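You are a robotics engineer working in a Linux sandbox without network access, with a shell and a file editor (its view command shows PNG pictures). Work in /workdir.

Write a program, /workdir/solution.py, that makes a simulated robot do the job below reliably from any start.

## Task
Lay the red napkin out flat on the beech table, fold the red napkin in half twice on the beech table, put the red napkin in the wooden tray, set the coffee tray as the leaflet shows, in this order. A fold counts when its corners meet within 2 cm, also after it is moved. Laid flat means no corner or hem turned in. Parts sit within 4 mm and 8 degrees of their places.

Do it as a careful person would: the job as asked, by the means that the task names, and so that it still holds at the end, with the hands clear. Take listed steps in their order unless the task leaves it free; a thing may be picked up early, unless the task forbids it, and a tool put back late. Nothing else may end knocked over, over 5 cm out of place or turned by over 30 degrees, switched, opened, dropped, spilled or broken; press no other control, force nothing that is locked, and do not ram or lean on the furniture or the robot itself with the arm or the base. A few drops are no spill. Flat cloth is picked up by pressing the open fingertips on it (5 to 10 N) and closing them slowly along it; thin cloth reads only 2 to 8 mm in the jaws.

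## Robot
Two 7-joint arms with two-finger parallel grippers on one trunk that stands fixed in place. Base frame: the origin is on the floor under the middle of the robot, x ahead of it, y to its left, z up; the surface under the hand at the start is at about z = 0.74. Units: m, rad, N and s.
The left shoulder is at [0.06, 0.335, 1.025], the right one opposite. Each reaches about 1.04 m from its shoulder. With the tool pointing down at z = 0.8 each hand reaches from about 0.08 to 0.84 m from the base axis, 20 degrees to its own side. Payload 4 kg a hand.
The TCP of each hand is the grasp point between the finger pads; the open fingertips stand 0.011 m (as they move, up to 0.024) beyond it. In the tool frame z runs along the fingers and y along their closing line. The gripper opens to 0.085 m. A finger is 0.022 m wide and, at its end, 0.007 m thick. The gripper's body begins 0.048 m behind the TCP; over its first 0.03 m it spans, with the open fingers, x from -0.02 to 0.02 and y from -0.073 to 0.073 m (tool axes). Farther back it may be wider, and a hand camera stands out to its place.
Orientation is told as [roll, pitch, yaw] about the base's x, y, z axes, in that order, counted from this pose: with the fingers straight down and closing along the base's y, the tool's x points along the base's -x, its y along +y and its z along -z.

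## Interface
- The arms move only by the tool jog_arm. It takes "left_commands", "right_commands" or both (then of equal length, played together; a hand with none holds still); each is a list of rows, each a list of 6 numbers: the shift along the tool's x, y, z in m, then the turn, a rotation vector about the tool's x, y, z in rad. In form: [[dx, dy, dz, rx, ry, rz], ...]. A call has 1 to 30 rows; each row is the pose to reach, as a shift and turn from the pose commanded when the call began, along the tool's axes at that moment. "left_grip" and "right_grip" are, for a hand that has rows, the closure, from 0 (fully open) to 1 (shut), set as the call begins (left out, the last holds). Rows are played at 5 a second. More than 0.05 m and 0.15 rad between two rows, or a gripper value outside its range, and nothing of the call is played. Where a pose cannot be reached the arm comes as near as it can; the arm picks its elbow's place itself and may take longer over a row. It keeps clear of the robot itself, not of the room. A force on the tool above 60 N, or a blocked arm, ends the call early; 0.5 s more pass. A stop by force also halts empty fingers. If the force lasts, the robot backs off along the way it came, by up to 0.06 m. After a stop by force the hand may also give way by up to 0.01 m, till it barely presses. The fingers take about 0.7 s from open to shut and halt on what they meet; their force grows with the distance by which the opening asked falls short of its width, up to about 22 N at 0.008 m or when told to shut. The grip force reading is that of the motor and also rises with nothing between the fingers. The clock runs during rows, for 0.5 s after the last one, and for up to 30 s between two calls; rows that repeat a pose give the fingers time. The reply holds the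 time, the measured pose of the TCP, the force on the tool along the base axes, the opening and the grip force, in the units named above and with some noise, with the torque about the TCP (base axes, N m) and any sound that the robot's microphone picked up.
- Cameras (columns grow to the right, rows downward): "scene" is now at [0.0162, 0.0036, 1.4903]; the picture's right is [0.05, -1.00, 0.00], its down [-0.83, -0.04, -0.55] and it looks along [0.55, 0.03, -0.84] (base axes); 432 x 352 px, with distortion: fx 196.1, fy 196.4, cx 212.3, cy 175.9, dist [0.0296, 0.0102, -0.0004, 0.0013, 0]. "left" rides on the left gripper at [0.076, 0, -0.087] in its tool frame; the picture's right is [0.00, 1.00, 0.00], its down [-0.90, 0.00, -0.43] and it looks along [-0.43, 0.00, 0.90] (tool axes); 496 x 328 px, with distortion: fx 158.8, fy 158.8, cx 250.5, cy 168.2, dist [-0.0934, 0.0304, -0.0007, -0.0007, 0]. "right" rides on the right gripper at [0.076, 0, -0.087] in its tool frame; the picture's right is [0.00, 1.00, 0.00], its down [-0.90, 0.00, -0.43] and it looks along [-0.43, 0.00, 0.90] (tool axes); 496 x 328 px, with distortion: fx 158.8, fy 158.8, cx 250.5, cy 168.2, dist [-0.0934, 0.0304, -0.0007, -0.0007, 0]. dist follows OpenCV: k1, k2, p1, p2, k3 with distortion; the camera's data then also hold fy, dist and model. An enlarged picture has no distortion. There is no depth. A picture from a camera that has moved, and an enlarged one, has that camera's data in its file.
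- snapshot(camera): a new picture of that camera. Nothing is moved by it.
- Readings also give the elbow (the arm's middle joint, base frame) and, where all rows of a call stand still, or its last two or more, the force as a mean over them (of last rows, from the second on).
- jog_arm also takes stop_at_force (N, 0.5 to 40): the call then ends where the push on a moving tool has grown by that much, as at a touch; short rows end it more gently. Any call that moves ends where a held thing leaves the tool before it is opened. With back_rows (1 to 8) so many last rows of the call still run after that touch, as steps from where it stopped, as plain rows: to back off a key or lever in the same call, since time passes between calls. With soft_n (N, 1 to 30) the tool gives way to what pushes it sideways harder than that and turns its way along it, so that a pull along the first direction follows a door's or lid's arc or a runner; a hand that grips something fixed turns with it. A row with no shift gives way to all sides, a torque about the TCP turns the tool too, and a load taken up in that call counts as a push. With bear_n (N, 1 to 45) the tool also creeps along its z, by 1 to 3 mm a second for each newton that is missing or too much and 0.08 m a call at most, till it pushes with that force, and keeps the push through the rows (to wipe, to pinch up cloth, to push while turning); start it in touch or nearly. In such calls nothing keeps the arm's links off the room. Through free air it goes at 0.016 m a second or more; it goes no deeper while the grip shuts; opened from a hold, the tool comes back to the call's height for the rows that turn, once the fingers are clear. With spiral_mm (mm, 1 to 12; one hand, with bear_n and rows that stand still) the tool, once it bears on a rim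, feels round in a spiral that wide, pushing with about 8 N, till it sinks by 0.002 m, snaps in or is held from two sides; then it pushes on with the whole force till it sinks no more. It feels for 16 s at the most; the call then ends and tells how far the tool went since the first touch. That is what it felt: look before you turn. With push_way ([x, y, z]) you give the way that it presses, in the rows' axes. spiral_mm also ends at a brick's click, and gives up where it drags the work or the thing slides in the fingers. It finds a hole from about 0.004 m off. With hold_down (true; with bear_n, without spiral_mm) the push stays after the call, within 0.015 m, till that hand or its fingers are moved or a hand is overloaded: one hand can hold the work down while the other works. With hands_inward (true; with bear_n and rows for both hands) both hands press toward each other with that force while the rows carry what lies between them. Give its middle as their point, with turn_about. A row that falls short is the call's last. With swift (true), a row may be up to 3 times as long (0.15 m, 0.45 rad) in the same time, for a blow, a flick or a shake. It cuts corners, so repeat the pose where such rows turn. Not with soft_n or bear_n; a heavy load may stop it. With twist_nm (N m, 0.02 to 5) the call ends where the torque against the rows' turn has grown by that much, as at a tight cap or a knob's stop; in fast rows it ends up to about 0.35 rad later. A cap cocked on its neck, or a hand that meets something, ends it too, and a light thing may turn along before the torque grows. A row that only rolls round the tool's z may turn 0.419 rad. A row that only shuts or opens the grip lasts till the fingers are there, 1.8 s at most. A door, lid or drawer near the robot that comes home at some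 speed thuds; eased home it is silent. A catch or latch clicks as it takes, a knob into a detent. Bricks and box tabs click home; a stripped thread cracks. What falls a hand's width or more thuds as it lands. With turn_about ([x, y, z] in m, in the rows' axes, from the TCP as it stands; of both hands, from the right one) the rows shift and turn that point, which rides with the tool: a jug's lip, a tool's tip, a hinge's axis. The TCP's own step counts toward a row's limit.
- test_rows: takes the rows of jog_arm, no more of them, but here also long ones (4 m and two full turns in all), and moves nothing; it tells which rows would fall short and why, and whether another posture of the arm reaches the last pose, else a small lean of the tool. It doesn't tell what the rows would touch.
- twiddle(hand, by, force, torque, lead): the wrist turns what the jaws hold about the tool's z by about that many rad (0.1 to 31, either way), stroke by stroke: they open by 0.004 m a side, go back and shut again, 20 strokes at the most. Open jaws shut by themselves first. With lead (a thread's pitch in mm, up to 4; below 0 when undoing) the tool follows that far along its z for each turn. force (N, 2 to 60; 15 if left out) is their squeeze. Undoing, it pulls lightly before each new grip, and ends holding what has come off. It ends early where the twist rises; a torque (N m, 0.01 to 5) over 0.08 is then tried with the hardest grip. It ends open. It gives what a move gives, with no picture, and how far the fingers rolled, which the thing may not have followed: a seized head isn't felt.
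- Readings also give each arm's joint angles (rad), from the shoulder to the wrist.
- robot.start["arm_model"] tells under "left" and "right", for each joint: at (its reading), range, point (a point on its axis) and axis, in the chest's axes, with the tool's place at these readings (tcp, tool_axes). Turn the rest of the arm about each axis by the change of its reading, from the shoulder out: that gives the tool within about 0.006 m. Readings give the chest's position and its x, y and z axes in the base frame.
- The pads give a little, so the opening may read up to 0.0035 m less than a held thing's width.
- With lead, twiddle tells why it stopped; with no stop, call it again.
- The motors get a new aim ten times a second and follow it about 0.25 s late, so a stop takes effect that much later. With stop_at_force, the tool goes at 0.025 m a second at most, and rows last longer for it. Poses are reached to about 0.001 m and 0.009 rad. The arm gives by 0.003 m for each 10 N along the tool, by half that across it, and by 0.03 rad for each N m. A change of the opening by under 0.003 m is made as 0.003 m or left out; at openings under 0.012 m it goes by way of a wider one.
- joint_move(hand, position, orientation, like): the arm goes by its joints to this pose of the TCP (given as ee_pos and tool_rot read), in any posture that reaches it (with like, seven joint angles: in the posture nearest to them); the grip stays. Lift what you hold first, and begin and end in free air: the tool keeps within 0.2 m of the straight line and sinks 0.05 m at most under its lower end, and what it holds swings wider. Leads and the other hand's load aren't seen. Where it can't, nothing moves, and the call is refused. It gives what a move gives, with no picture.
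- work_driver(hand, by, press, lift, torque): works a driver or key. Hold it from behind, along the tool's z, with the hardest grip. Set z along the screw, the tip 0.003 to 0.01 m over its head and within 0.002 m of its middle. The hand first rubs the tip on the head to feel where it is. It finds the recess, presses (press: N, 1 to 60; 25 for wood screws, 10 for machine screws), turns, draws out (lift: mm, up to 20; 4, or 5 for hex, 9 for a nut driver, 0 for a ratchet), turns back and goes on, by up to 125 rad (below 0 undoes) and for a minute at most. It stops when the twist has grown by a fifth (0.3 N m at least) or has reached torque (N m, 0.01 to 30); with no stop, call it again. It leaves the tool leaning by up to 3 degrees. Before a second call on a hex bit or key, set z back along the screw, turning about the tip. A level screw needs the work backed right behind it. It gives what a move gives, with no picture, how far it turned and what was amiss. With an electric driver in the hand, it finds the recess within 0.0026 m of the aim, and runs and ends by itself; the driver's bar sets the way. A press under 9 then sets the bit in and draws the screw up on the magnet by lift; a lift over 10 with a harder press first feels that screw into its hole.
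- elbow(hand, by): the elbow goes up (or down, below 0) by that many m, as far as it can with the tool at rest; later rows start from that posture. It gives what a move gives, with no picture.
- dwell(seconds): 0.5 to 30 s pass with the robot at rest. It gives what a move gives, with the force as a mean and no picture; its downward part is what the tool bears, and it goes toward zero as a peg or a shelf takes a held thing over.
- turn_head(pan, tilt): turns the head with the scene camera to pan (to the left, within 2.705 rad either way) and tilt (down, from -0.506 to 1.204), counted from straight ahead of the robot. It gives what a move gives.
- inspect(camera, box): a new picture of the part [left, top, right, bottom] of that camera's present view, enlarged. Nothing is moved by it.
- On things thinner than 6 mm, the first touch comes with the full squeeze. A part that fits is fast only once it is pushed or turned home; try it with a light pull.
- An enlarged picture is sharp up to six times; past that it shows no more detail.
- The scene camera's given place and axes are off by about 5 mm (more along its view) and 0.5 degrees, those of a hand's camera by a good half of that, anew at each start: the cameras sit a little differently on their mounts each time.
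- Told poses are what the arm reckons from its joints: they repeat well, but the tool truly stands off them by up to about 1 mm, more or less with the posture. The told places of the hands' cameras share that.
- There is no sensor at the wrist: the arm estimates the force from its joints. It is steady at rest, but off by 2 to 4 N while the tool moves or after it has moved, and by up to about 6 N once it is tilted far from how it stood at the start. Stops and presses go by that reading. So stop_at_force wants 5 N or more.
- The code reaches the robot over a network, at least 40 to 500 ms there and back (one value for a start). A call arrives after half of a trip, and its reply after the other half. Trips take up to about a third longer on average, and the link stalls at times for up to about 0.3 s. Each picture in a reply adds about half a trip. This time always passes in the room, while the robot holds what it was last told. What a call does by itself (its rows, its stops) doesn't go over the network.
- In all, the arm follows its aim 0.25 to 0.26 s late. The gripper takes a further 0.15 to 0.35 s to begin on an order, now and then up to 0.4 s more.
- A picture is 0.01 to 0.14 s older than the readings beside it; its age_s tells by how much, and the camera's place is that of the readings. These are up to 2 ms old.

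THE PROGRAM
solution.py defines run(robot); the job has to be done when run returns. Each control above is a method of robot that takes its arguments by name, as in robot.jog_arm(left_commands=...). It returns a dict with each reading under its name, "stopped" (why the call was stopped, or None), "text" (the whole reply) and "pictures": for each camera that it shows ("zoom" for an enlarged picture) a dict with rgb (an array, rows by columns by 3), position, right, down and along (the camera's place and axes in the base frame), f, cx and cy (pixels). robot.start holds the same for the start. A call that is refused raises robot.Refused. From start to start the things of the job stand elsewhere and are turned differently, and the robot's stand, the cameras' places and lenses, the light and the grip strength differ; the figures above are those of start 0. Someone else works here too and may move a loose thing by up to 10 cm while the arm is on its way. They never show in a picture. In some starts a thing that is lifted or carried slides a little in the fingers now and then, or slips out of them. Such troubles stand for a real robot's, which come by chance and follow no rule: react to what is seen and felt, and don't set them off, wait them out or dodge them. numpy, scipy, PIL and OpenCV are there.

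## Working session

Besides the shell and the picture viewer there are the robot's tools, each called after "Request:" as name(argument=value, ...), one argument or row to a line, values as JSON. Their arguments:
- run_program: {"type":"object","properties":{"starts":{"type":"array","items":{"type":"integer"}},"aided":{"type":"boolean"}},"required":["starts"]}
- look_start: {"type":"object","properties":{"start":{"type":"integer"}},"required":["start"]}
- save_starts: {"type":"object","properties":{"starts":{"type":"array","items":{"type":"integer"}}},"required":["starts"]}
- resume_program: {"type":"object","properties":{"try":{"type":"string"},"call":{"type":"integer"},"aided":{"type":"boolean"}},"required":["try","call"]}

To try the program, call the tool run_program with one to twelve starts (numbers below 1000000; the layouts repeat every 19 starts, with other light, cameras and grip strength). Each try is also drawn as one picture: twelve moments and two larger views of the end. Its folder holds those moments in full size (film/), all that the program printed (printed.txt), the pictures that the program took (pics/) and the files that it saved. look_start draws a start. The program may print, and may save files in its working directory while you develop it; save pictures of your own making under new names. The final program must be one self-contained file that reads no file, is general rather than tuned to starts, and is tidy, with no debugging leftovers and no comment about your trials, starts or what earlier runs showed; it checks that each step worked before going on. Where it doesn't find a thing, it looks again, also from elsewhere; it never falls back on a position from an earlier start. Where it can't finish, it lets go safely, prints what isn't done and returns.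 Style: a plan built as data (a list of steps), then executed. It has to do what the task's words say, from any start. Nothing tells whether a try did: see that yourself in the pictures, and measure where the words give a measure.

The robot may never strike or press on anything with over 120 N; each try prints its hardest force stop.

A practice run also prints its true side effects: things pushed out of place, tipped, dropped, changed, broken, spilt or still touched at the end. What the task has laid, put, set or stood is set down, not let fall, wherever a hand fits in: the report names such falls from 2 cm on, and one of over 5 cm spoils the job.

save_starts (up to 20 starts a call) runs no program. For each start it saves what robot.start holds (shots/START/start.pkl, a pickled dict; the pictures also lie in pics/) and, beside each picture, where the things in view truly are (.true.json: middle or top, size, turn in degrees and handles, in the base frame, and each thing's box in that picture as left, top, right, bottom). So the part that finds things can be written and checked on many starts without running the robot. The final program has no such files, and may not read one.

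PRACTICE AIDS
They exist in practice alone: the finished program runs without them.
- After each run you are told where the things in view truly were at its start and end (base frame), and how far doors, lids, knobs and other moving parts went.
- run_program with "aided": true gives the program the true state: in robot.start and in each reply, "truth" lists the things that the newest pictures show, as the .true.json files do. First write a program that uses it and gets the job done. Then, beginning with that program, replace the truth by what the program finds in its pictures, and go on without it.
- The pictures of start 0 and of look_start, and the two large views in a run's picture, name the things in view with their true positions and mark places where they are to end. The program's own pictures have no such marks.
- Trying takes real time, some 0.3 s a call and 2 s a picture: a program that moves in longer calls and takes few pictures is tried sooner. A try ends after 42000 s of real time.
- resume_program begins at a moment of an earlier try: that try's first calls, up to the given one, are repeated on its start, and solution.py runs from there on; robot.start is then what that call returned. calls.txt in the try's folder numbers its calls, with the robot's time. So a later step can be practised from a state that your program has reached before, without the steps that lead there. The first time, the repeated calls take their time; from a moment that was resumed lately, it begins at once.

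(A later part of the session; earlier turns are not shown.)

```bash
cd /workdir; wc -l src/*.py dev/*.py dev/*.sh; cat src/10_core.py
```

```text
   300 src/10_core.py
   127 src/20_room.py
   120 src/30_clothvis.py
   106 src/35_job.py
   253 src/40_flatten.py
   240 src/50_partvis.py
   334 src/55_coffee.py
    81 dev/base.py
    42 dev/cal.py
    21 dev/cyc.py
    14 dev/draw.py
   120 dev/e2.py
    10 dev/e3.py
    45 dev/e4.py
    88 dev/e5.py
    80 dev/e6.py
    73 dev/e7.py
    78 dev/e8body.py
    10 dev/ec.py
    24 dev/ik.py
     8 dev/k.py
    31 dev/k2.py
     6 dev/m.py
    68 dev/mock.py
    13 dev/mont.py
    21 dev/t.py
    24 dev/tg.py
    15 dev/tops.py
    11 dev/tp.py
    12 dev/tp2.py
     8 dev/tp3.py
    28 dev/vis.py
    44 dev/wrap.py
    51 dev/wrapc.py
     3 dev/mk.sh
     2 dev/show.sh
     2 dev/v.sh
  2513 total
"""Flatten, fold and put away the napkin, then set the coffee tray as its leaflet shows."""
import copy
import itertools

import cv2
import numpy as np
from scipy import ndimage
from scipy.optimize import least_squares
from scipy.spatial.transform import Rotation

HANDS = ("left", "right")
SIDE = {"left": 1.0, "right": -1.0}
TABLE_Z = 0.74
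FULL_GAP = 0.085
WRIST_BACK = 0.31        # from the TCP to the wrist's bend
WRIST_NEAREST = 0.262    # the elbow folds no further than this wrist-to-shoulder distance
POSTURE = {"left": [-0.04, 0.6, -0.75, 1.34, 0.4, 1.36, 2.44],
           "right": [-0.34, 0.58, -1.0, 1.48, 0.49, 1.35, 2.44]}
FINGERS_DOWN = np.diag([-1.0, 1.0, -1.0])


class StepFailed(Exception):
    """A step that could not be brought off."""


# ---------------------------------------------------------------- geometry

def unit(angle):
    return np.array([np.cos(angle), np.sin(angle)])


def heading(v):
    return float(np.arctan2(v[1], v[0]))


def length(v):
    return np.linalg.norm(v, axis=-1)


def direction(v):
    return np.asarray(v, float) / length(v)


def turned(v, angle):
    c, s = np.cos(angle), np.sin(angle)
    return np.asarray(v, float) @ np.array([[c, s], [-s, c]])


def wrap(angle, period=2 * np.pi):
    return (angle + period / 2) % period - period / 2


def at_height(xy, z):
    xy = np.asarray(xy, float)
    return np.concatenate([xy, np.broadcast_to(z, xy.shape[:-1])[..., None]], axis=-1)


def pose(xy, z, yaw, pitch=0.0, roll=0.0):
    """A tool pose. The yaw is not wrapped: it also tells which way the wrist is wound."""
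    return np.array([xy[0], xy[1], z, roll, pitch, yaw], float)


def axes_of(tool):
    return Rotation.from_euler("xyz", tool[3:]).as_matrix() @ FINGERS_DOWN


def pose_from(position, axes, near_yaw):
    angles = Rotation.from_matrix(axes @ FINGERS_DOWN).as_euler("xyz")
    return np.array([*position, *angles[:2], near_yaw + wrap(angles[2] - near_yaw)])


def shifted(tool, dz=0.0, xy=(0.0, 0.0)):
    return tool + np.array([xy[0], xy[1], dz, 0, 0, 0])


def fingertip(gap):
    """How far the fingertips stand beyond the TCP at this opening."""
    return float(np.interp(gap, [0, 0.03, 0.05, 0.07, FULL_GAP], [0.0245, 0.0235, 0.0215, 0.0165, 0.011]))


def wrist_of(tool):
    return tool[:3] - WRIST_BACK * axes_of(tool)[:, 2]


def wrist_reach(hand, tool):
    """Distance from the shoulder to the wrist."""
    return float(length(wrist_of(tool) - [0.06, 0.335 * SIDE[hand], 1.025]))


def middle_yaw(hand, xy):
    """The tool's yaw that leaves the last joint most room, with the wrist over this place."""
    bearing = np.arctan2(SIDE[hand] * xy[1] - 0.335, xy[0] - 0.06)
    return SIDE[hand] * (2.75 + max(1.1 * bearing, -0.9))


def yaw_allowed(hand, tool):
    """Whether the last joint stays clear of its ends."""
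    return abs(tool[5] - middle_yaw(hand, wrist_of(tool))) < 2.45 + 0.5 * abs(tool[3])


def leaned_into_reach(hand, tool):
    """The pose, pitched about the jaws' closing line as little as the arm's reach asks for."""
    def fault(candidate):
        reach = wrist_reach(hand, candidate)
        return max(WRIST_NEAREST - reach, reach - 0.70, 0.0)
    options = [tool + np.array([0, 0, 0, 0, lean, 0]) for lean in sorted(np.linspace(-0.3, 0.3, 21), key=abs)]
    return min(options, key=fault)


# ---------------------------------------------------------------- pictures

class Picture:
    """A camera picture and its projection."""

    def __init__(self, data):
        self.rgb = data["rgb"]
        self.position = np.array(data["position"], float)
        self.axes = np.array([data["right"], data["down"], data["along"]], float)
        self.focal = np.array([data["f"], data.get("fy", data["f"])], float)
        self.centre = np.array([data["cx"], data["cy"]], float)
        self.dist = data.get("dist")

    def corrected(self, error):
        """The picture with its camera shifted and turned by this much, along the camera's own axes."""
        picture = copy.copy(self)
        picture.position = self.position + error[:3] @ self.axes
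        picture.axes = Rotation.from_rotvec(error[3:]).as_matrix().T @ self.axes
        return picture

    def project(self, points):
        local = (np.asarray(points, float) - self.position) @ self.axes.T
        depth = np.maximum(local[..., 2], 1e-3)
        x, y = local[..., 0] / depth, local[..., 1] / depth
        if self.dist is not None:
            k1, k2, p1, p2, k3 = self.dist
            r = x * x + y * y
            gain = 1 + r * (k1 + r * (k2 + r * k3))
            x, y = (x * gain + 2 * p1 * x * y + p2 * (r + 2 * x * x),
                    y * gain + p1 * (r + 2 * y * y) + 2 * p2 * x * y)
        return np.stack([x, y], axis=-1) * self.focal + self.centre

    def holds(self, pixels):
        rows, columns = self.rgb.shape[:2]
        return np.all((pixels >= 0) & (pixels <= [columns - 1, rows - 1]), axis=-1)


def sample(image, pixels):
    """The image, interpolated at an array of (column, row) places."""
    flat = np.asarray(pixels, np.float32).reshape(-1, 2)
    grid = np.concatenate([flat, np.zeros((-len(flat) % 1024, 2), np.float32)]).reshape(-1, 1024, 2)
    values = cv2.remap(image, grid, None, cv2.INTER_LINEAR, borderMode=cv2.BORDER_REPLICATE)
    return values.reshape(-1, *image.shape[2:])[:len(flat)].reshape(np.shape(pixels)[:-1] + image.shape[2:])


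class TopView:
    """A picture redrawn as a map of a level plane: x runs up it and y to its left."""

    def __init__(self, picture, low, high, step=0.001, z=TABLE_Z + 0.002):
        self.high, self.step = np.array(high, float), step
        rows, columns = np.round((self.high - low) / step).astype(int)
        self.xy = self.place(np.stack(np.meshgrid(np.arange(columns), np.arange(rows)), axis=-1))
        pixels = picture.project(at_height(self.xy, z))
        self.seen = picture.holds(pixels)
        self.rgb = cv2.GaussianBlur(sample(picture.rgb, pixels).astype(np.float32), (0, 0), 0.7) + 4
        self.red = np.log(self.rgb[..., 0] / self.rgb[..., 1])
        self.yellow = np.log(self.rgb[..., 1] / self.rgb[..., 2])

    def place(self, pixels):
        return self.high - np.asarray(pixels, float)[..., ::-1] * self.step

    def pixel(self, xy):
        return ((self.high - xy) / self.step)[..., ::-1]

    def at(self, image, xy):
        return sample(image.astype(np.float32), self.pixel(xy))


def correlation(a, b):
    a, b = np.ravel(a) - np.mean(a), np.ravel(b) - np.mean(b)
    return float(a @ b / (length(a) * length(b) + 1e-9))


# ---------------------------------------------------------------- the robot

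class Rig:
    """The arms and cameras, worked by absolute poses in the base frame."""

    def __init__(self, robot):
        self.robot = robot
        self.reply = robot.start
        self.aim = {hand: pose((0, 0), 0, 0) for hand in HANDS}
        self.resync()
        self.lens = {}
        self.camera_error = {name: np.zeros(6) for name in (*HANDS, "scene")}

    def resync(self):
        for hand in HANDS:
            angles = self.reply[hand + "_joint angles"]
            bearing = np.arctan2(SIDE[hand] * self.reply[hand + "_ee_pos"][1] - 0.335,
                                 self.reply[hand + "_ee_pos"][0] - 0.06)
            self.aim[hand][5] = SIDE[hand] * (2.9 + 1.1 * bearing - angles[6])
            self.aim[hand] = self.measured(hand)

    def measured(self, hand):
        tool = np.array(list(self.reply[hand + "_ee_pos"]) + list(self.reply[hand + "_tool_rot"]), float)
        tool[5] = self.aim[hand][5] + wrap(tool[5] - self.aim[hand][5])
        return tool

    def gap(self, hand):
        return self.reply[hand + "_finger_gap"]

    def force(self, hand):
        return np.array(self.reply[hand + "_contact_force"])

    def move(self, paths, gaps=None, speed=0.22, spin=0.7, rest=0, **options):
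        """Lead each hand through its waypoints, in step with the other. Tells whether all rows ran."""
        paths = {hand: np.atleast_2d(path) for hand, path in paths.items()}
        rows = {hand: [self.aim[hand]] for hand in paths}
        for leg in range(len(next(iter(paths.values())))):
            steps = {hand: paths[hand][leg] - rows[hand][-1] for hand in paths}
            seconds = max(max(length(d[:3]) / speed, length(d[3:]) / spin) for d in steps.values())
            count = max(1, int(np.ceil(5 * seconds - 1e-6)))
            for hand in paths:
                rows[hand] += [rows[hand][-1] + steps[hand] * (i + 1) / count for i in range(count)]
        rows = {hand: np.array(r[1:] + r[-1:] * rest) for hand, r in rows.items()}
        if speed > 0.24 or spin > 0.72:
            options["swift"] = True
        while len(next(iter(rows.values()))):
            count = min(self._rows_that_fit(hand, r) for hand, r in rows.items())
            if not self._play({hand: r[:count] for hand, r in rows.items()}, gaps or {}, options):
                return False
            rows, gaps = {hand: r[count:] for hand, r in rows.items()}, None
        return True

    def _rows_that_fit(self, hand, rows):
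        too_far = np.flatnonzero(length(rows[:30, 3:] - self.aim[hand][3:]) > 3.0)
        return too_far[0] if len(too_far) else min(30, len(rows))

    def _play(self, rows, gaps, options):
        call = dict(options)
        for hand, tools in rows.items():
            origin, frame = self.aim[hand][:3], axes_of(self.aim[hand])
            call[hand + "_commands"] = [
                [*map(float, (tool[:3] - origin) @ frame),
                 *map(float, Rotation.from_matrix(frame.T @ axes_of(tool)).as_rotvec())] for tool in tools]
            if hand in gaps:
                call[hand + "_grip"] = float(np.clip(1 - gaps[hand] / FULL_GAP, 0, 1))
        self.reply = self.robot.jog_arm(**call)
        cut_short = bool(self.reply["stopped"]) or "out of reach" in self.reply["text"]
        for hand, tools in rows.items():
            self.aim[hand] = tools[-1].copy()
            off = self.measured(hand) - self.aim[hand]
            if cut_short or "bear_n" in options or length(off[:3]) > 0.004 or length(off[3:]) > 0.03:
                self.aim[hand] = self.measured(hand)
        return not cut_short

    def dash(self, paths, gaps=None):
        """A quick move of empty hands through free air."""
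        return self.move(paths, gaps, speed=0.5, spin=2.0, rest=1)

    def stay(self, hands, gap=None, rows=1, **options):
        """Stand still, to work the fingers or to press."""
        gaps = None if gap is None else dict.fromkeys(hands, gap)
        return self.move({hand: self.aim[hand] for hand in hands}, gaps, rest=rows - 1, **options)

    def wound_up(self, hand):
        """Whether the arm has strayed into a posture that leaves its joints little room."""
        angles = self.reply[hand + "_joint angles"]
        return angles[1] < 0 or angles[5] < 0 or np.abs(angles)[[0, 2, 4]].max() > 2.2

    def repose(self, hand, tool):
        """Go by the joints into the arm's usual posture."""
        self.reply = self.robot.joint_move(hand=hand, position=[float(v) for v in tool[:3]],
                                           orientation=[float(wrap(v)) for v in tool[3:]], like=POSTURE[hand])
        self.resync()

    def snapshot(self, camera):
        picture = Picture(self.robot.snapshot(camera=camera)["pictures"][camera]).corrected(self.camera_error[camera])
        self.lens[camera] = picture, self._mount(camera)
        return picture

    def _mount(self, camera):
        tool = self.measured(camera) if camera in HANDS else np.zeros(6)
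        return tool[:3], axes_of(tool)

    def enlarge(self, camera, points):
        """An enlarged picture that holds these points."""
        if camera not in self.lens:
            self.snapshot(camera)
        lens, (origin_then, axes_then) = self.lens[camera]
        origin, axes = self._mount(camera)
        pixels = lens.project(origin_then + (points - origin) @ axes @ axes_then.T)
        size = np.array(lens.rgb.shape[1::-1])
        low = np.clip(np.floor(pixels.min(axis=0)) - 2, 0, size - 20)
        high = np.clip(np.ceil(pixels.max(axis=0)) + 2, low + 20, size)
        reply = self.robot.inspect(camera=camera, box=[int(v) for v in (*low, *high)])
        return Picture(reply["pictures"]["zoom"]).corrected(self.camera_error[camera])

    def level_head(self):
        self.reply = self.robot.turn_head(pan=0.0, tilt=1.0)
```

```bash
cd /workdir; cat src/20_room.py src/30_clothvis.py
```

```text
# ---------------------------------------------------------------- seeing the table

class Box:
    """A rectangle on the table. Its yaw is the heading of its first side."""

    def __init__(self, centre, yaw, size):
        self.centre, self.yaw, self.size = np.array(centre, float), float(yaw), np.array(size, float)

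    def place(self, local):
        return self.centre + turned(local, self.yaw)

    def local(self, xy):
        return turned(xy - self.centre, -self.yaw)

    def corners(self):
        return self.place(self.size / 2 * [(1, 1), (-1, 1), (-1, -1), (1, -1)])

    def outside_by(self, xy):
        return np.max(np.abs(self.local(xy)) - self.size / 2, axis=-1)


def best_box(view, feature, size, yaws, front_only=False):
    """The rectangle of this size in which the feature most exceeds that of its surround, and by how much."""
    reach = int((length(size) / 2 + 0.03) / view.step)
    offsets = -np.moveaxis(np.mgrid[-reach:reach + 1, -reach:reach + 1], 0, -1) * view.step
    found = []
    for yaw in yaws:
        shape = Box((0, 0), yaw, size)
        outside = shape.outside_by(offsets)
        inner = np.clip(0.5 - outside / view.step, 0, 1) * (1 + 2 * (outside > -0.02))
        outer = np.clip(0.5 + outside / view.step, 0, 1) * (outside < 0.02)
        if front_only:
            outer *= shape.local(offsets)[..., 1] < 0
        kernel = inner / inner.sum() - outer / outer.sum()
        response = cv2.filter2D(feature.astype(np.float32), -1, kernel.astype(np.float32),
                                borderType=cv2.BORDER_CONSTANT)
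        _, score, _, pixel = cv2.minMaxLoc(response)
        found.append((score, Box(view.place(pixel), yaw, size)))
    return max(found, key=lambda option: option[0])


def first_fall(places, profile, by):
    """The first of the places at which the profile has dropped by so much within three steps."""
    return float(places[3 + np.argmax(np.append(profile[:-4] - profile[3:-1], np.inf) > by)])


def tones(view, wood):
    """How much redder, yellower and lighter than the bare wood each place is."""
    return [channel - np.median(channel[wood & view.seen])
            for channel in (view.red, view.yellow, np.log(view.rgb[..., 1]))]


# For each thing: the size and the height of its outline, and its colour as a function of the tones.
OUTLINES = {
    "crockery tray": ((0.27, 0.19), 0.006, lambda red, yellow, light: (-red - 0.2) / 0.15 * (light < 0.3)),
    "wooden tray": ((0.245, 0.245), 0.018,
                    lambda red, yellow, light: (red - 0.3 * np.clip(light, -0.5, 0.5) - 0.04) / 0.2 * (yellow > -0.05)),
    "leaflet": ((0.42, 0.02), 0.005, lambda red, yellow, light: (-yellow - 0.08) / 0.1 * np.clip(light / 0.2, 0, 1)),
    "coffee tray": ((0.25, 0.15), 0.007,
                    lambda red, yellow, light: np.maximum((yellow - 0.03) / 0.2, (light - 0.3) / 0.15)),
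}


class Room:
    """Where the table's edges, the three trays and the leaflet are."""

    def __init__(self, picture):
        low, high = (0.1, -0.8), (0.9, 0.72)
        view = TopView(picture, low, high, 0.004, TABLE_Z)
        x, y = view.xy[..., 0], view.xy[..., 1]
        middle = (x > 0.28) & (x < 0.62) & (np.abs(y) < 0.55)
        _, yellow, light = tones(view, middle)
        near, aside = x[:, 0] < 0.33, y[0] > 0.4
        self.front = first_fall(x[near, 0], np.median(light[near][:, np.abs(y[0]) < 0.5], axis=1), 0.22) + 0.006
        tint = np.median(yellow[(x[:, 0] > 0.4) & (x[:, 0] < 0.9)][:, aside], axis=0)
        self.left = first_fall(y[0, aside][::-1], tint[::-1], 0.12) - 0.004
        self.things = {}
        for name, (_, height, _) in OUTLINES.items():
            view = TopView(picture, low, high, 0.004, TABLE_Z + height)
            if not self._find(name, view, middle, np.radians(np.arange(-134, -45, 2))):
                raise StepFailed(f"the {name} is not to be seen")

    def _find(self, name, view, wood, yaws):
        size, _, colour = OUTLINES[name]
        free = view.seen & self.on_table(view.xy, -0.02) & (self.clearance(view.xy, but=name) > -0.005)
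        if name == "leaflet":
            free &= (view.xy[..., 0] > self.front + 0.2) & (np.abs(view.xy[..., 1]) < 0.5)
        elif "leaflet" in self.things:
            free &= view.xy[..., 0] < self.back(view.xy[..., 1])
        feature = np.clip(colour(*tones(view, wood)), 0, 1) * free
        score, box = best_box(view, feature, np.array(size), yaws, front_only=name == "leaflet")
        if score > 0.25:
            self.things[name] = Box(box.place((0, 0.09)), box.yaw, (0.42, 0.2)) if name == "leaflet" else box
        return score > 0.25

    def find_again(self, name, picture):
        """Bring a tray's place up to date from a nearer picture. Tells whether it shows there."""
        box = self.things[name]
        view = TopView(picture, box.centre - 0.3, box.centre + 0.3, 0.0025, TABLE_Z + OUTLINES[name][1])
        wood = self.on_table(view.xy) & (self.clearance(view.xy) > 0.01)
        return self._find(name, view, wood, box.yaw + np.radians(np.arange(-30, 31, 1.5)))

    def shift(self, offset):
        self.front, self.left = self.front + offset[0], self.left + offset[1]
        for box in self.things.values():
            box.centre += offset

    def on_table(self, xy, margin=0.0):
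        return (xy[..., 0] > self.front + margin) & (xy[..., 1] < self.left - margin)

    def clearance(self, xy, but=None):
        """How far these points are from the trays and the leaflet."""
        return np.min([np.ones(np.shape(xy)[:-1])]
                      + [box.outside_by(xy) for name, box in self.things.items() if name != but], axis=0)

    def free_sides(self):
        """The least and the greatest y of the free strip between the trays."""
        return (max(self.things[name].corners()[:, 1].max() for name in ("coffee tray", "crockery tray")),
                self.things["wooden tray"].corners()[:, 1].min())

    def back(self, y):
        """The x of the leaflet's foot line at this y."""
        leaflet = self.things["leaflet"]
        foot = leaflet.place((0, -0.1))
        return foot[0] + (y - foot[1]) / np.tan(leaflet.yaw)


# ---------------------------------------------------------------- seeing the napkin

NAPKIN = 0.30
CHECK_PERIOD = 0.03425
STRIPE_WIDTH = 0.0145
FIRST_STRIPE = (0.006, 0.020)   # from a hem to the middle of its first red stripe: two hems of each kind


def stripes(distance, first):
    off = np.abs(wrap(distance - first, CHECK_PERIOD))
    return np.clip((STRIPE_WIDTH / 2 - off) / 0.004 + 0.5, 0, 1)


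def gingham(across, along):
    """Redness of the check pattern where these two stripe profiles cross."""
    return (0.17 * np.add.outer(across, along) + 0.34 * np.outer(across, along)).astype(np.float32)


class Corner:
    """A true corner of the napkin, lying open on the table."""

    def __init__(self, xy, inward, kinds, score, index):
        self.xy, self.inward, self.score, self.index = xy, inward, score, index
        self.parity = sum(kinds) % 2    # neighbouring corners differ in this


class Cloth:
    """The napkin's outline in a top view, with the hems and corners that its pattern confirms."""

    def __init__(self, view, allowed):
        self.view = view
        usable = view.seen & allowed
        tint = view.yellow - 0.2 * view.red
        wood = (tint > np.percentile(tint[usable], 90) - 0.13) & usable
        wood_tint, wood_red = np.median(tint[wood]), np.median(view.red[wood])
        bright = view.rgb[..., 0] > 0.3 * np.median(view.rgb[..., 0][wood])
        checks = (view.red > wood_red + 0.45) & (tint < wood_tint - 0.1) & bright & usable
        mask = (tint < wood_tint - 0.125) & (view.red > wood_red - 0.55) & bright & usable
        mask = ndimage.binary_opening(mask | checks, np.ones((3, 3)))
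        labels, count = ndimage.label(mask)
        votes = np.bincount(labels[checks], minlength=count + 1)
        votes[0] = 0
        self.found = votes.max() * view.step ** 2 > 1.5e-4
        if not self.found:
            return
        self.mask = ndimage.binary_fill_holes(labels == votes.argmax())
        self.area = self.mask.sum() * view.step ** 2
        self.middle = view.xy[self.mask].mean(axis=0)
        self.redness = (1 - np.exp(-view.red)).astype(np.float32)
        self._trace_outline(usable)
        self.hem = self._hem_scores() > 0.72
        self.corners = self._find_corners()

    def _trace_outline(self, usable):
        """Outline points 1 mm apart, counterclockwise, with their inward normals."""
        contours = cv2.findContours(self.mask.astype(np.uint8), cv2.RETR_EXTERNAL, cv2.CHAIN_APPROX_NONE)[0]
        points = self.view.place(max(contours, key=len)[:, 0])
        points = ndimage.gaussian_filter1d(points, 1.0, axis=0, mode="wrap")
        if cv2.contourArea(points.astype(np.float32), True) < 0:
            points = points[::-1]
        points = np.vstack([points, points[:1]])
        run = np.concatenate([[0], np.cumsum(length(np.diff(points, axis=0)))])
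        even = np.arange(0, run[-1], 0.001)
        self.outline = np.stack([np.interp(even, run, points[:, k]) for k in (0, 1)], axis=1)
        tangent = ndimage.gaussian_filter1d(self.outline, 6, axis=0, order=1, mode="wrap")
        self.normal = turned(tangent / length(tangent)[:, None], np.pi / 2)
        self.cut = self.view.at(ndimage.binary_erosion(usable, iterations=3), self.outline) < 0.5

    def _hem_scores(self):
        """For each outline point, how well the pattern beside it fits a hem rather than a fold."""
        depth, along = np.arange(2, 31) * 0.001, np.arange(-18, 19) * 0.001
        strip = self.view.at(self.redness, self.outline[:, None] + self.normal[:, None] * depth[:, None])
        strip = np.pad(strip, ((18, 18), (0, 0)), mode="wrap")
        scores = [cv2.matchTemplate(strip, gingham(stripes(along, phase), stripes(depth, first)),
                                    cv2.TM_CCOEFF_NORMED)[:, 0]
                  for first in FIRST_STRIPE for phase in np.arange(16) * CHECK_PERIOD / 16]
        return np.where(self.cut, 0, np.max(scores, axis=0))

    def _find_corners(self):
        outline, count = self.outline, len(self.outline)
        ahead, behind = np.roll(outline, -15, axis=0) - outline, np.roll(outline, 15, axis=0) - outline
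        angle = (np.arctan2(behind[:, 1], behind[:, 0]) - np.arctan2(ahead[:, 1], ahead[:, 0])) % (2 * np.pi)
        sharpest = (angle == ndimage.minimum_filter1d(angle, 21, mode="wrap")) & (angle < 2.2) & ~self.cut
        depth = np.arange(2, 36) * 0.001
        corners = []
        for index in np.flatnonzero(sharpest):
            legs = []
            for sense in (1, -1):
                points = outline[(index + sense * np.arange(4, 28)) % count]
                axis = np.linalg.svd(points - points.mean(axis=0), full_matrices=False)[2][0]
                legs.append((points.mean(axis=0), axis * np.sign(axis @ (points[-1] - points[0]))))
            (a, u), (b, v) = legs
            if abs(u @ v) > 0.55:
                continue
            xy = a + u * np.linalg.solve(np.column_stack([u, -v]), b - a)[0]
            if length(xy - outline[index]) > 0.006:
                continue
            patch = self.view.at(self.redness, xy + depth[:, None, None] * u + depth[None, :, None] * v)
            score, kinds = max(
                (correlation(patch, gingham(stripes(depth, FIRST_STRIPE[i]), stripes(depth, FIRST_STRIPE[j]))), (i, j))
                for i in (0, 1) for j in (0, 1))
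            if score > 0.72:
                corners.append(Corner(xy, direction(u + v), kinds, score, index))
        return corners

    def hem_runs(self):
        """Stretches of the outline that are one hem, as (first index, number of points)."""
        count = len(self.outline)
        hem = ndimage.minimum_filter1d(ndimage.maximum_filter1d(self.hem, 25, mode="wrap"), 25, mode="wrap")
        for corner in self.corners:
            hem[(corner.index + np.arange(-30, 31)) % count] = True
        bend = np.sum(np.roll(self.normal, 9, axis=0) * np.roll(self.normal, -9, axis=0), axis=1)
        for corner in self.corners:
            bend[(corner.index + np.arange(-22, 23)) % count] = 1
        hem &= bend > 0.8
        hem[[corner.index for corner in self.corners]] = False
        starts = np.flatnonzero(hem & ~np.roll(hem, 1))
        return [(int(first), int(np.argmin(np.roll(hem, -first)))) for first in starts]
```

```bash
cd /workdir; cat src/35_job.py src/40_flatten.py
```

```text
# ---------------------------------------------------------------- getting ready, and the wooden tray

HOVER_Z = 0.87
RIM_MIDDLE = 0.1165      # from the wooden tray's centre
STRIP_WIDTH = 0.50       # the free strip wanted for spreading the napkin


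class Job:
    """The robot and what it knows of the table."""

    def __init__(self, robot):
        self.rig = Rig(robot)
        self.room = None
        self.tray_home = None
        self.parts = {}
        self.parts_set = []

    def park(self, right_y, left_y):
        """Raise both hands and take them to the sides of the scene camera's view."""
        rig, paths = self.rig, {}
        for hand, y in (("left", left_y), ("right", right_y)):
            tool = rig.aim[hand]
            paths[hand] = [pose(tool[:2], max(tool[2], 0.92), tool[5]), pose((0.42, y), 1.02, SIDE[hand] * np.pi / 2)]
        rig.dash(paths)
        for hand in HANDS:
            if rig.wound_up(hand):
                rig.repose(hand, shifted(rig.aim[hand], 0.04))

    def park_left_hand(self):
        tool = self.rig.aim["left"]
        if tool[1] < 0.3 or tool[2] < 0.95:
            self.rig.dash({"left": [shifted(tool, max(0.92 - tool[2], 0)), pose((0.42, 0.40), 1.02, np.pi / 2)]})

    def park_beside_strip(self):
        right, left = self.room.free_sides()
        self.park(right - 0.06, left + 0.06)


def survey(job):
    """Bring the arms into their usual posture and find the things on the table."""
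    rig = job.rig
    for hand in HANDS:
        if np.abs(np.subtract(rig.reply[hand + "_joint angles"], POSTURE[hand])).max() > 1.5:
            rig.repose(hand, pose((0.45, 0.27 * SIDE[hand]), 1.05, 0.0))
    rig.level_head()
    rig.dash({"left": pose((0.42, 0.40), 1.08, np.pi / 2), "right": pose((0.42, -0.45), 1.08, -np.pi / 2)})
    scene = rig.snapshot("scene")
    job.room = room = Room(scene)
    from_afar = room.things["wooden tray"]
    near = look_at_wooden_tray(job)
    offset = near.centre - from_afar.centre
    if length(offset) < 0.035:
        room.things["wooden tray"] = from_afar
        room.shift(offset)
        rig.camera_error["scene"][:3] = scene.axes @ at_height(offset, 0.0)
    room.things["wooden tray"] = near


def look_at_wooden_tray(job):
    for height in (1.06, 1.11):
        job.rig.dash({"left": pose(job.room.things["wooden tray"].centre + (0, 0.06), height, np.pi / 2)})
        if job.room.find_again("wooden tray", job.rig.snapshot("left")):
            return job.room.things["wooden tray"]
    raise StepFailed("the wooden tray is not to be seen")


def slide_wooden_tray(job, goal):
    """Take the tray by the middle of its left rim and slide it till its centre is at the goal."""
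    rig, room = job.rig, job.room
    for _ in range(5):
        tray = room.things["wooden tray"]
        if length(goal - tray.centre) < 0.012:
            return
        outward = np.pi / 2 + wrap(tray.yaw, np.pi / 2)
        grip = pose(tray.centre + RIM_MIDDLE * unit(outward), 0.776, outward + np.pi / 2)
        rig.dash({"left": shifted(grip, 0.25)}, {"left": 0.05})
        if not room.find_again("wooden tray", rig.snapshot("left")):
            look_at_wooden_tray(job)
        if length(room.things["wooden tray"].centre - tray.centre) > 0.012:
            continue
        rig.move({"left": [shifted(grip, 0.04), grip]})
        rig.stay(["left"], gap=0.0)
        if 0.002 < rig.gap("left") < 0.02:
            rig.move({"left": shifted(grip, xy=goal - tray.centre)}, speed=0.15, rest=1)
            room.things["wooden tray"] = Box(tray.centre + rig.aim["left"][:2] - grip[:2], tray.yaw, tray.size)
        rig.stay(["left"], gap=0.04)
        rig.move({"left": shifted(rig.aim["left"], 0.08)})
        look_at_wooden_tray(job)
    raise StepFailed("the wooden tray would not slide")


def make_room(job):
    """Slide the wooden tray aside, as far as spreading the napkin needs."""
    room = job.room
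    tray = room.things["wooden tray"]
    job.tray_home = tray.centre.copy()
    right, left = room.free_sides()
    way = min(STRIP_WIDTH - (left - right), room.left - 0.01 - tray.corners()[:, 1].max())
    if way > 0.03:
        slide_wooden_tray(job, tray.centre + (0, way))


def return_wooden_tray(job):
    slide_wooden_tray(job, job.tray_home)


# ---------------------------------------------------------------- handling the napkin

PINCH_GAP = 0.03
PINCH_FORCE = 7
CORNER_SPAN = 0.247      # between the hands when they hold one hem taut by its corners
HANG_Z = 1.10


class Pinch:
    """A place on the napkin's outline to take it by. The pinched ridge runs inward from there."""

    def __init__(self, edge, inward, kind):
        self.edge, self.inward, self.kind = edge, inward, kind
        self.spot = edge + inward * {"corner": 0.024, "hem": 0.016, "fold": 0.02}[kind]

    def found_in(self, cloth):
        """The same place in another picture of the napkin, if that shows it."""
        corners = [corner for corner in cloth.corners if length(corner.xy - self.edge) < 0.02]
        if corners and self.kind == "corner":
            return Pinch(corners[0].xy, corners[0].inward, self.kind)
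        away = length(cloth.outline - self.edge) + cloth.cut + (cloth.normal @ self.inward < 0.3)
        if away.min() > 0.025:
            return None
        near = cloth.outline[away < away.min() + 0.008]
        edge = cloth.outline[away.argmin()] if self.kind == "hem" else near[np.argmin(near @ self.inward)]
        return Pinch(edge, self.inward, self.kind)


def see_cloth(job, picture, low, high):
    room, view = job.room, TopView(picture, low, high)
    allowed = room.on_table(view.xy, 0.002) & (room.clearance(view.xy) > 0.004)
    return Cloth(view, allowed & (view.xy[..., 0] < room.back(view.xy[..., 1]) - 0.006))


def look_at_napkin(job):
    """The napkin as the scene camera shows it, with the hands out of the way."""
    room = job.room
    job.park_beside_strip()
    right, left = room.free_sides()
    for margin in (0.02, 0.25):
        low = (room.front - 0.01, right - margin)
        high = (max(room.back(right), room.back(left)), left + margin)
        picture = job.rig.enlarge("scene", at_height([low, high, (low[0], high[1]), (high[0], low[1])], TABLE_Z))
        cloth = see_cloth(job, picture, low, high)
        if cloth.found:
            return cloth
    raise StepFailed("the napkin is not to be seen")


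def camera_place(tool):
    return tool[:2] - 0.08 * unit(tool[5])


def crowding(room, tools):
    """How badly these poses crowd each other, the leaflet, or the arms' reach."""
    cost = 0.0
    for hand, tool in tools.items():
        camera = camera_place(tool)
        cost += 1.0 * (not yaw_allowed(hand, tool)) + 10 * max(camera[0] + 0.02 - room.back(camera[1]), 0)
        cost += 10 * max(WRIST_NEAREST - wrist_reach(hand, leaned_into_reach(hand, tool)), 0)
    if len(tools) == 2:
        left, right = ([tool[:2], camera_place(tool)] for tool in tools.values())
        cost += 10 * max(0.16 - min(length(a - b) for a in left for b in right), 0)
    return cost


def wrist_yaws(room, starts, ends):
    """The turns by half a circle that suit each hand best at both its poses."""
    def cost(turns):
        first, last = ({hand: tools[hand] + [0, 0, 0, 0, 0, turn] for hand, turn in zip(tools, turns)}
                       for tools in (starts, ends))
        winding = sum(abs(SIDE[hand] * tool[5] - 1.8) for hand, tool in first.items())
        return crowding(room, first) + crowding(room, last) + 0.01 * winding
    turns = min(itertools.product(np.pi * np.arange(-2, 3), repeat=len(starts)), key=cost)
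    return dict(zip(starts, turns)), cost(turns)


def take(job, pinches, yaws):
    """Pinch the napkin at these places. Returns them as seen from near, or None if it has been moved."""
    rig = job.rig

    def poses(z):
        return {hand: leaned_pinch(hand, pinch.spot, z, yaws[hand]) for hand, pinch in pinches.items()}

    hover = poses(HOVER_Z)
    rig.dash({hand: [pose(tool[:2], 0.95, tool[5]), tool] for hand, tool in hover.items()},
             dict.fromkeys(pinches, PINCH_GAP))
    pinches = dict(pinches)
    for hand, pinch in pinches.items():
        cloth = see_cloth(job, rig.snapshot(hand), pinch.spot - 0.065, pinch.spot + 0.065)
        pinches[hand] = pinch.found_in(cloth) if cloth.found else None
    if None in pinches.values():
        return None
    rig.move(poses(TABLE_Z + fingertip(PINCH_GAP) + 0.004), speed=0.15)
    slack = dict.fromkeys(pinches, np.zeros(2))
    if len(pinches) == 2:
        line = direction(pinches["left"].spot - pinches["right"].spot)
        slack = {hand: -SIDE[hand] * line * PINCH_GAP / 2 * abs(line @ unit(yaws[hand] + np.pi / 2)) for hand in HANDS}
    rig.move({hand: [rig.aim[hand]] * 3 + [shifted(rig.aim[hand], xy=slack[hand])] for hand in pinches},
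             speed=0.04, bear_n=PINCH_FORCE)
    rig.stay(pinches, gap=0.0, rows=4, bear_n=PINCH_FORCE)
    return pinches


def leaned_pinch(hand, spot, z, yaw):
    """The pose that brings the fingertips over this spot, leaning if the arm's reach asks for it."""
    upright = pose(spot, z, yaw)
    tool = leaned_into_reach(hand, upright)
    tool[:3] += 0.024 * (axes_of(upright)[:, 2] - axes_of(tool)[:, 2])
    tool[2] += 0.011 * abs(tool[4])
    return tool


def let_go(job, hands):
    """Open the fingers while they rest on the cloth, which smooths the pinched ridge out again."""
    rig = job.rig
    rig.stay(hands, rows=2, bear_n=4)
    rig.stay(hands, gap=PINCH_GAP + 0.004, rows=3, bear_n=4)
    rig.move({hand: shifted(rig.aim[hand], 0.06) for hand in hands}, speed=0.12)


# ---------------------------------------------------------------- laying the napkin flat

def lies_flat(cloth):
    """Whether the outline is the whole square, with no corner or hem turned in."""
    (x, y), sides, angle = cv2.minAreaRect((1000 * cloth.outline).astype(np.float32))
    box = Box((x / 1000, y / 1000), np.radians(angle), np.array(sides) / 1000)
    missing = max(length(cloth.outline - corner).min() for corner in box.corners())
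    return cloth.area > 0.94 * NAPKIN ** 2 and missing < 0.02 and cloth.hem.mean() > 0.7


def choose_pinches(room, cloth):
    """The most promising places to lift the napkin by: two corners, the ends of a hem, or its far ends."""
    def free(pinch):
        return (room.on_table(pinch.spot, 0.015) and room.clearance(pinch.spot) > 0.03
                and pinch.spot[0] < room.back(pinch.spot[1]) - 0.04)

    count = len(cloth.outline)
    sure = [corner for corner in cloth.corners if corner.score > 0.8]
    at_corner = {corner.index: Pinch(corner.xy, corner.inward, "corner") for corner in sure}
    options = [(2 + a.score + b.score + length(a.xy - b.xy), at_corner[a.index], at_corner[b.index])
               for a, b in itertools.combinations(sure, 2) if a.parity != b.parity]
    for first, number in cloth.hem_runs():
        ends = []
        for end, sense in ((first - 1, 1), (first + number, -1)):
            inside = (end + sense * np.arange(20, max(number // 2, 21), 10)) % count
            places = [at_corner[end % count]] if end % count in at_corner else []
            places += [Pinch(cloth.outline[i], cloth.normal[i], "hem") for i in inside]
            ends += [pinch for pinch in places if free(pinch)][:1]
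        if len(ends) == 2:
            corners = sum(pinch.kind == "corner" for pinch in ends)
            options.append((1 + corners ** 2 + 4 * length(ends[0].spot - ends[1].spot), *ends))
    rim = [Pinch(cloth.outline[i], direction(cloth.outline[i - 22] + cloth.outline[(i + 22) % count]
                                             - 2 * cloth.outline[i] + 0.01 * cloth.normal[i]), "fold")
           for i in range(0, count, 6) if not cloth.cut[i]]
    rim = [pinch for pinch in rim + list(at_corner.values())
           if free(pinch) and cloth.view.at(cloth.mask, pinch.spot) > 0.5]
    options += [(length(a.edge - b.edge) + 0.04 * [a.kind, b.kind].count("corner"), a, b)
                for a, b in itertools.combinations(rim, 2)]
    options = [(value, a, b) for value, a, b in options if length(a.spot - b.spot) > 0.15 and free(a) and free(b)]
    if options:
        return list(max(options, key=lambda option: option[0])[1:])
    if not rim:
        raise StepFailed("no part of the napkin lies free")
    return [max(rim, key=lambda pinch: length(pinch.edge - cloth.middle) + 0.04 * (pinch.kind == "corner"))]


class Spread:
    """One go at spreading the napkin: lift it, pull it taut between the hands, and draw it over the table."""

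    def __init__(self, job, cloth, pinches):
        self.job = job
        right, left = job.room.free_sides()
        self.y = float(np.clip(0.0, right + 0.21, left - 0.21))
        self.widest = min(0.38, 2 * min(self.y - right, left - self.y) - 0.06)
        self.far = min(job.room.back(self.y + 0.17), job.room.back(self.y - 0.17))
        self.by_corners = [pinch.kind for pinch in pinches] == ["corner"] * 2
        holds = [dict(zip(HANDS, pair)) for pair in (pinches, pinches[::-1])]
        if len(pinches) == 1:
            holds = [{hand: pinches[0]} for hand in HANDS]
        plans = [self._plan(cloth, hold) for hold in holds]
        _, self.pinches, self.turn, self.way, self.yaws = min(plans, key=lambda plan: plan[0])

    def _plan(self, cloth, pinches):
        """What it costs to take the napkin so, how far it is turned, and which way it is drawn."""
        room = self.job.room
        middle = np.mean([pinch.spot for pinch in pinches.values()], axis=0)
        turn, way, span = 0.0, 1, 0.0
        if len(pinches) == 2:
            line = pinches["left"].spot - pinches["right"].spot
            turn, span = wrap(np.pi / 2 - heading(line)), CORNER_SPAN
            if self.by_corners and turned(cloth.middle - middle, turn)[0] > 0:
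                way = -1
        starts = {hand: pose(pinch.spot, 0.77, heading(pinch.inward)) for hand, pinch in pinches.items()}
        ends = {hand: pose((self._end(way), self.y + SIDE[hand] * span / 2), 0.77, tool[5] + turn)
                for hand, tool in starts.items()}
        turns, cost = wrist_yaws(room, starts, ends)
        cost += 2 * max(abs(turn) - 1.75, 0) + 0.05 * abs(turn) + 0.1 * (way < 0)
        return cost, pinches, turn, way, {hand: starts[hand][5] + turns[hand] for hand in pinches}

    def _end(self, way):
        return min(self.far - 0.06, self.job.room.front + 0.36) if way > 0 else self.job.room.front + 0.04

    def _poses(self, middle, z, span, turn_left=0.0):
        """Both hands about this middle, with so much of the turn still to go."""
        line = unit(np.pi / 2 - turn_left)
        return {hand: leaned_into_reach(hand, pose(middle + SIDE[hand] * line * span / 2, z,
                                                   self.yaws[hand] + self.turn - turn_left)) for hand in self.pinches}

    def _carry(self, waypoints, **options):
        """Follow the waypoints to their end, also if the cloth leaves a hand on the way."""
        rig = self.job.rig
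        if not rig.move({hand: [tools[hand] for tools in waypoints] for hand in self.pinches}, **options):
            rig.move(waypoints[-1], **options)

    def _span(self):
        rig = self.job.rig
        return length(rig.aim["left"][:2] - rig.aim["right"][:2]) if len(self.pinches) == 2 else 0.0

    def run(self):
        rig, room = self.job.rig, self.job.room
        if take(self.job, self.pinches, self.yaws) is None:
            return
        span, start = self._span(), np.mean([rig.aim[hand][:2] for hand in self.pinches], axis=0)
        above = np.array([room.front + 0.03 if self.way > 0 else self.far - 0.04, self.y])
        lift = [(0.0, 0.82), (0.25, 0.92), (0.5, 1.0), (0.75, 1.06), (1.0, HANG_Z)]
        self._carry([self._poses(start + part * (above - start), z, span, (1 - part) * self.turn) for part, z in lift])
        kinds = {pinch.kind for pinch in self.pinches.values()}
        widest = CORNER_SPAN if self.by_corners else self.widest if "fold" in kinds else span + 0.01
        if span and widest > span + 0.012:
            taut = not rig.move(self._poses(above, HANG_Z, widest), stop_at_force=5)
            widest = self._span() - 0.015 * taut
        span = min(widest, span + 1.0) if span else 0.0
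        end, low = self._end(self.way), TABLE_Z + fingertip(0.0) + 0.003
        if self.way > 0:
            path = [(room.front - 0.025, 1.06), (room.front - 0.025, 0.94), (room.front + 0.11, 0.82),
                    (end - 0.04, 0.785), (end, low)]
        else:
            path = [(above[0] + part * (end - above[0]), z)
                    for part, z in ((0, 1.07), (0.15, 1.035), (0.45, 0.95), (0.75, 0.85), (0.92, 0.79), (1, low))]
        self._carry([self._poses(np.array([x, self.y]), z, span) for x, z in path], speed=0.18)
        let_go(self.job, list(self.pinches))


def flatten(job):
    for _ in range(SPREADS):
        cloth = look_at_napkin(job)
        if lies_flat(cloth):
            return
        Spread(job, cloth, choose_pinches(job.room, cloth)).run()
    raise StepFailed("the napkin would not lie flat")
```

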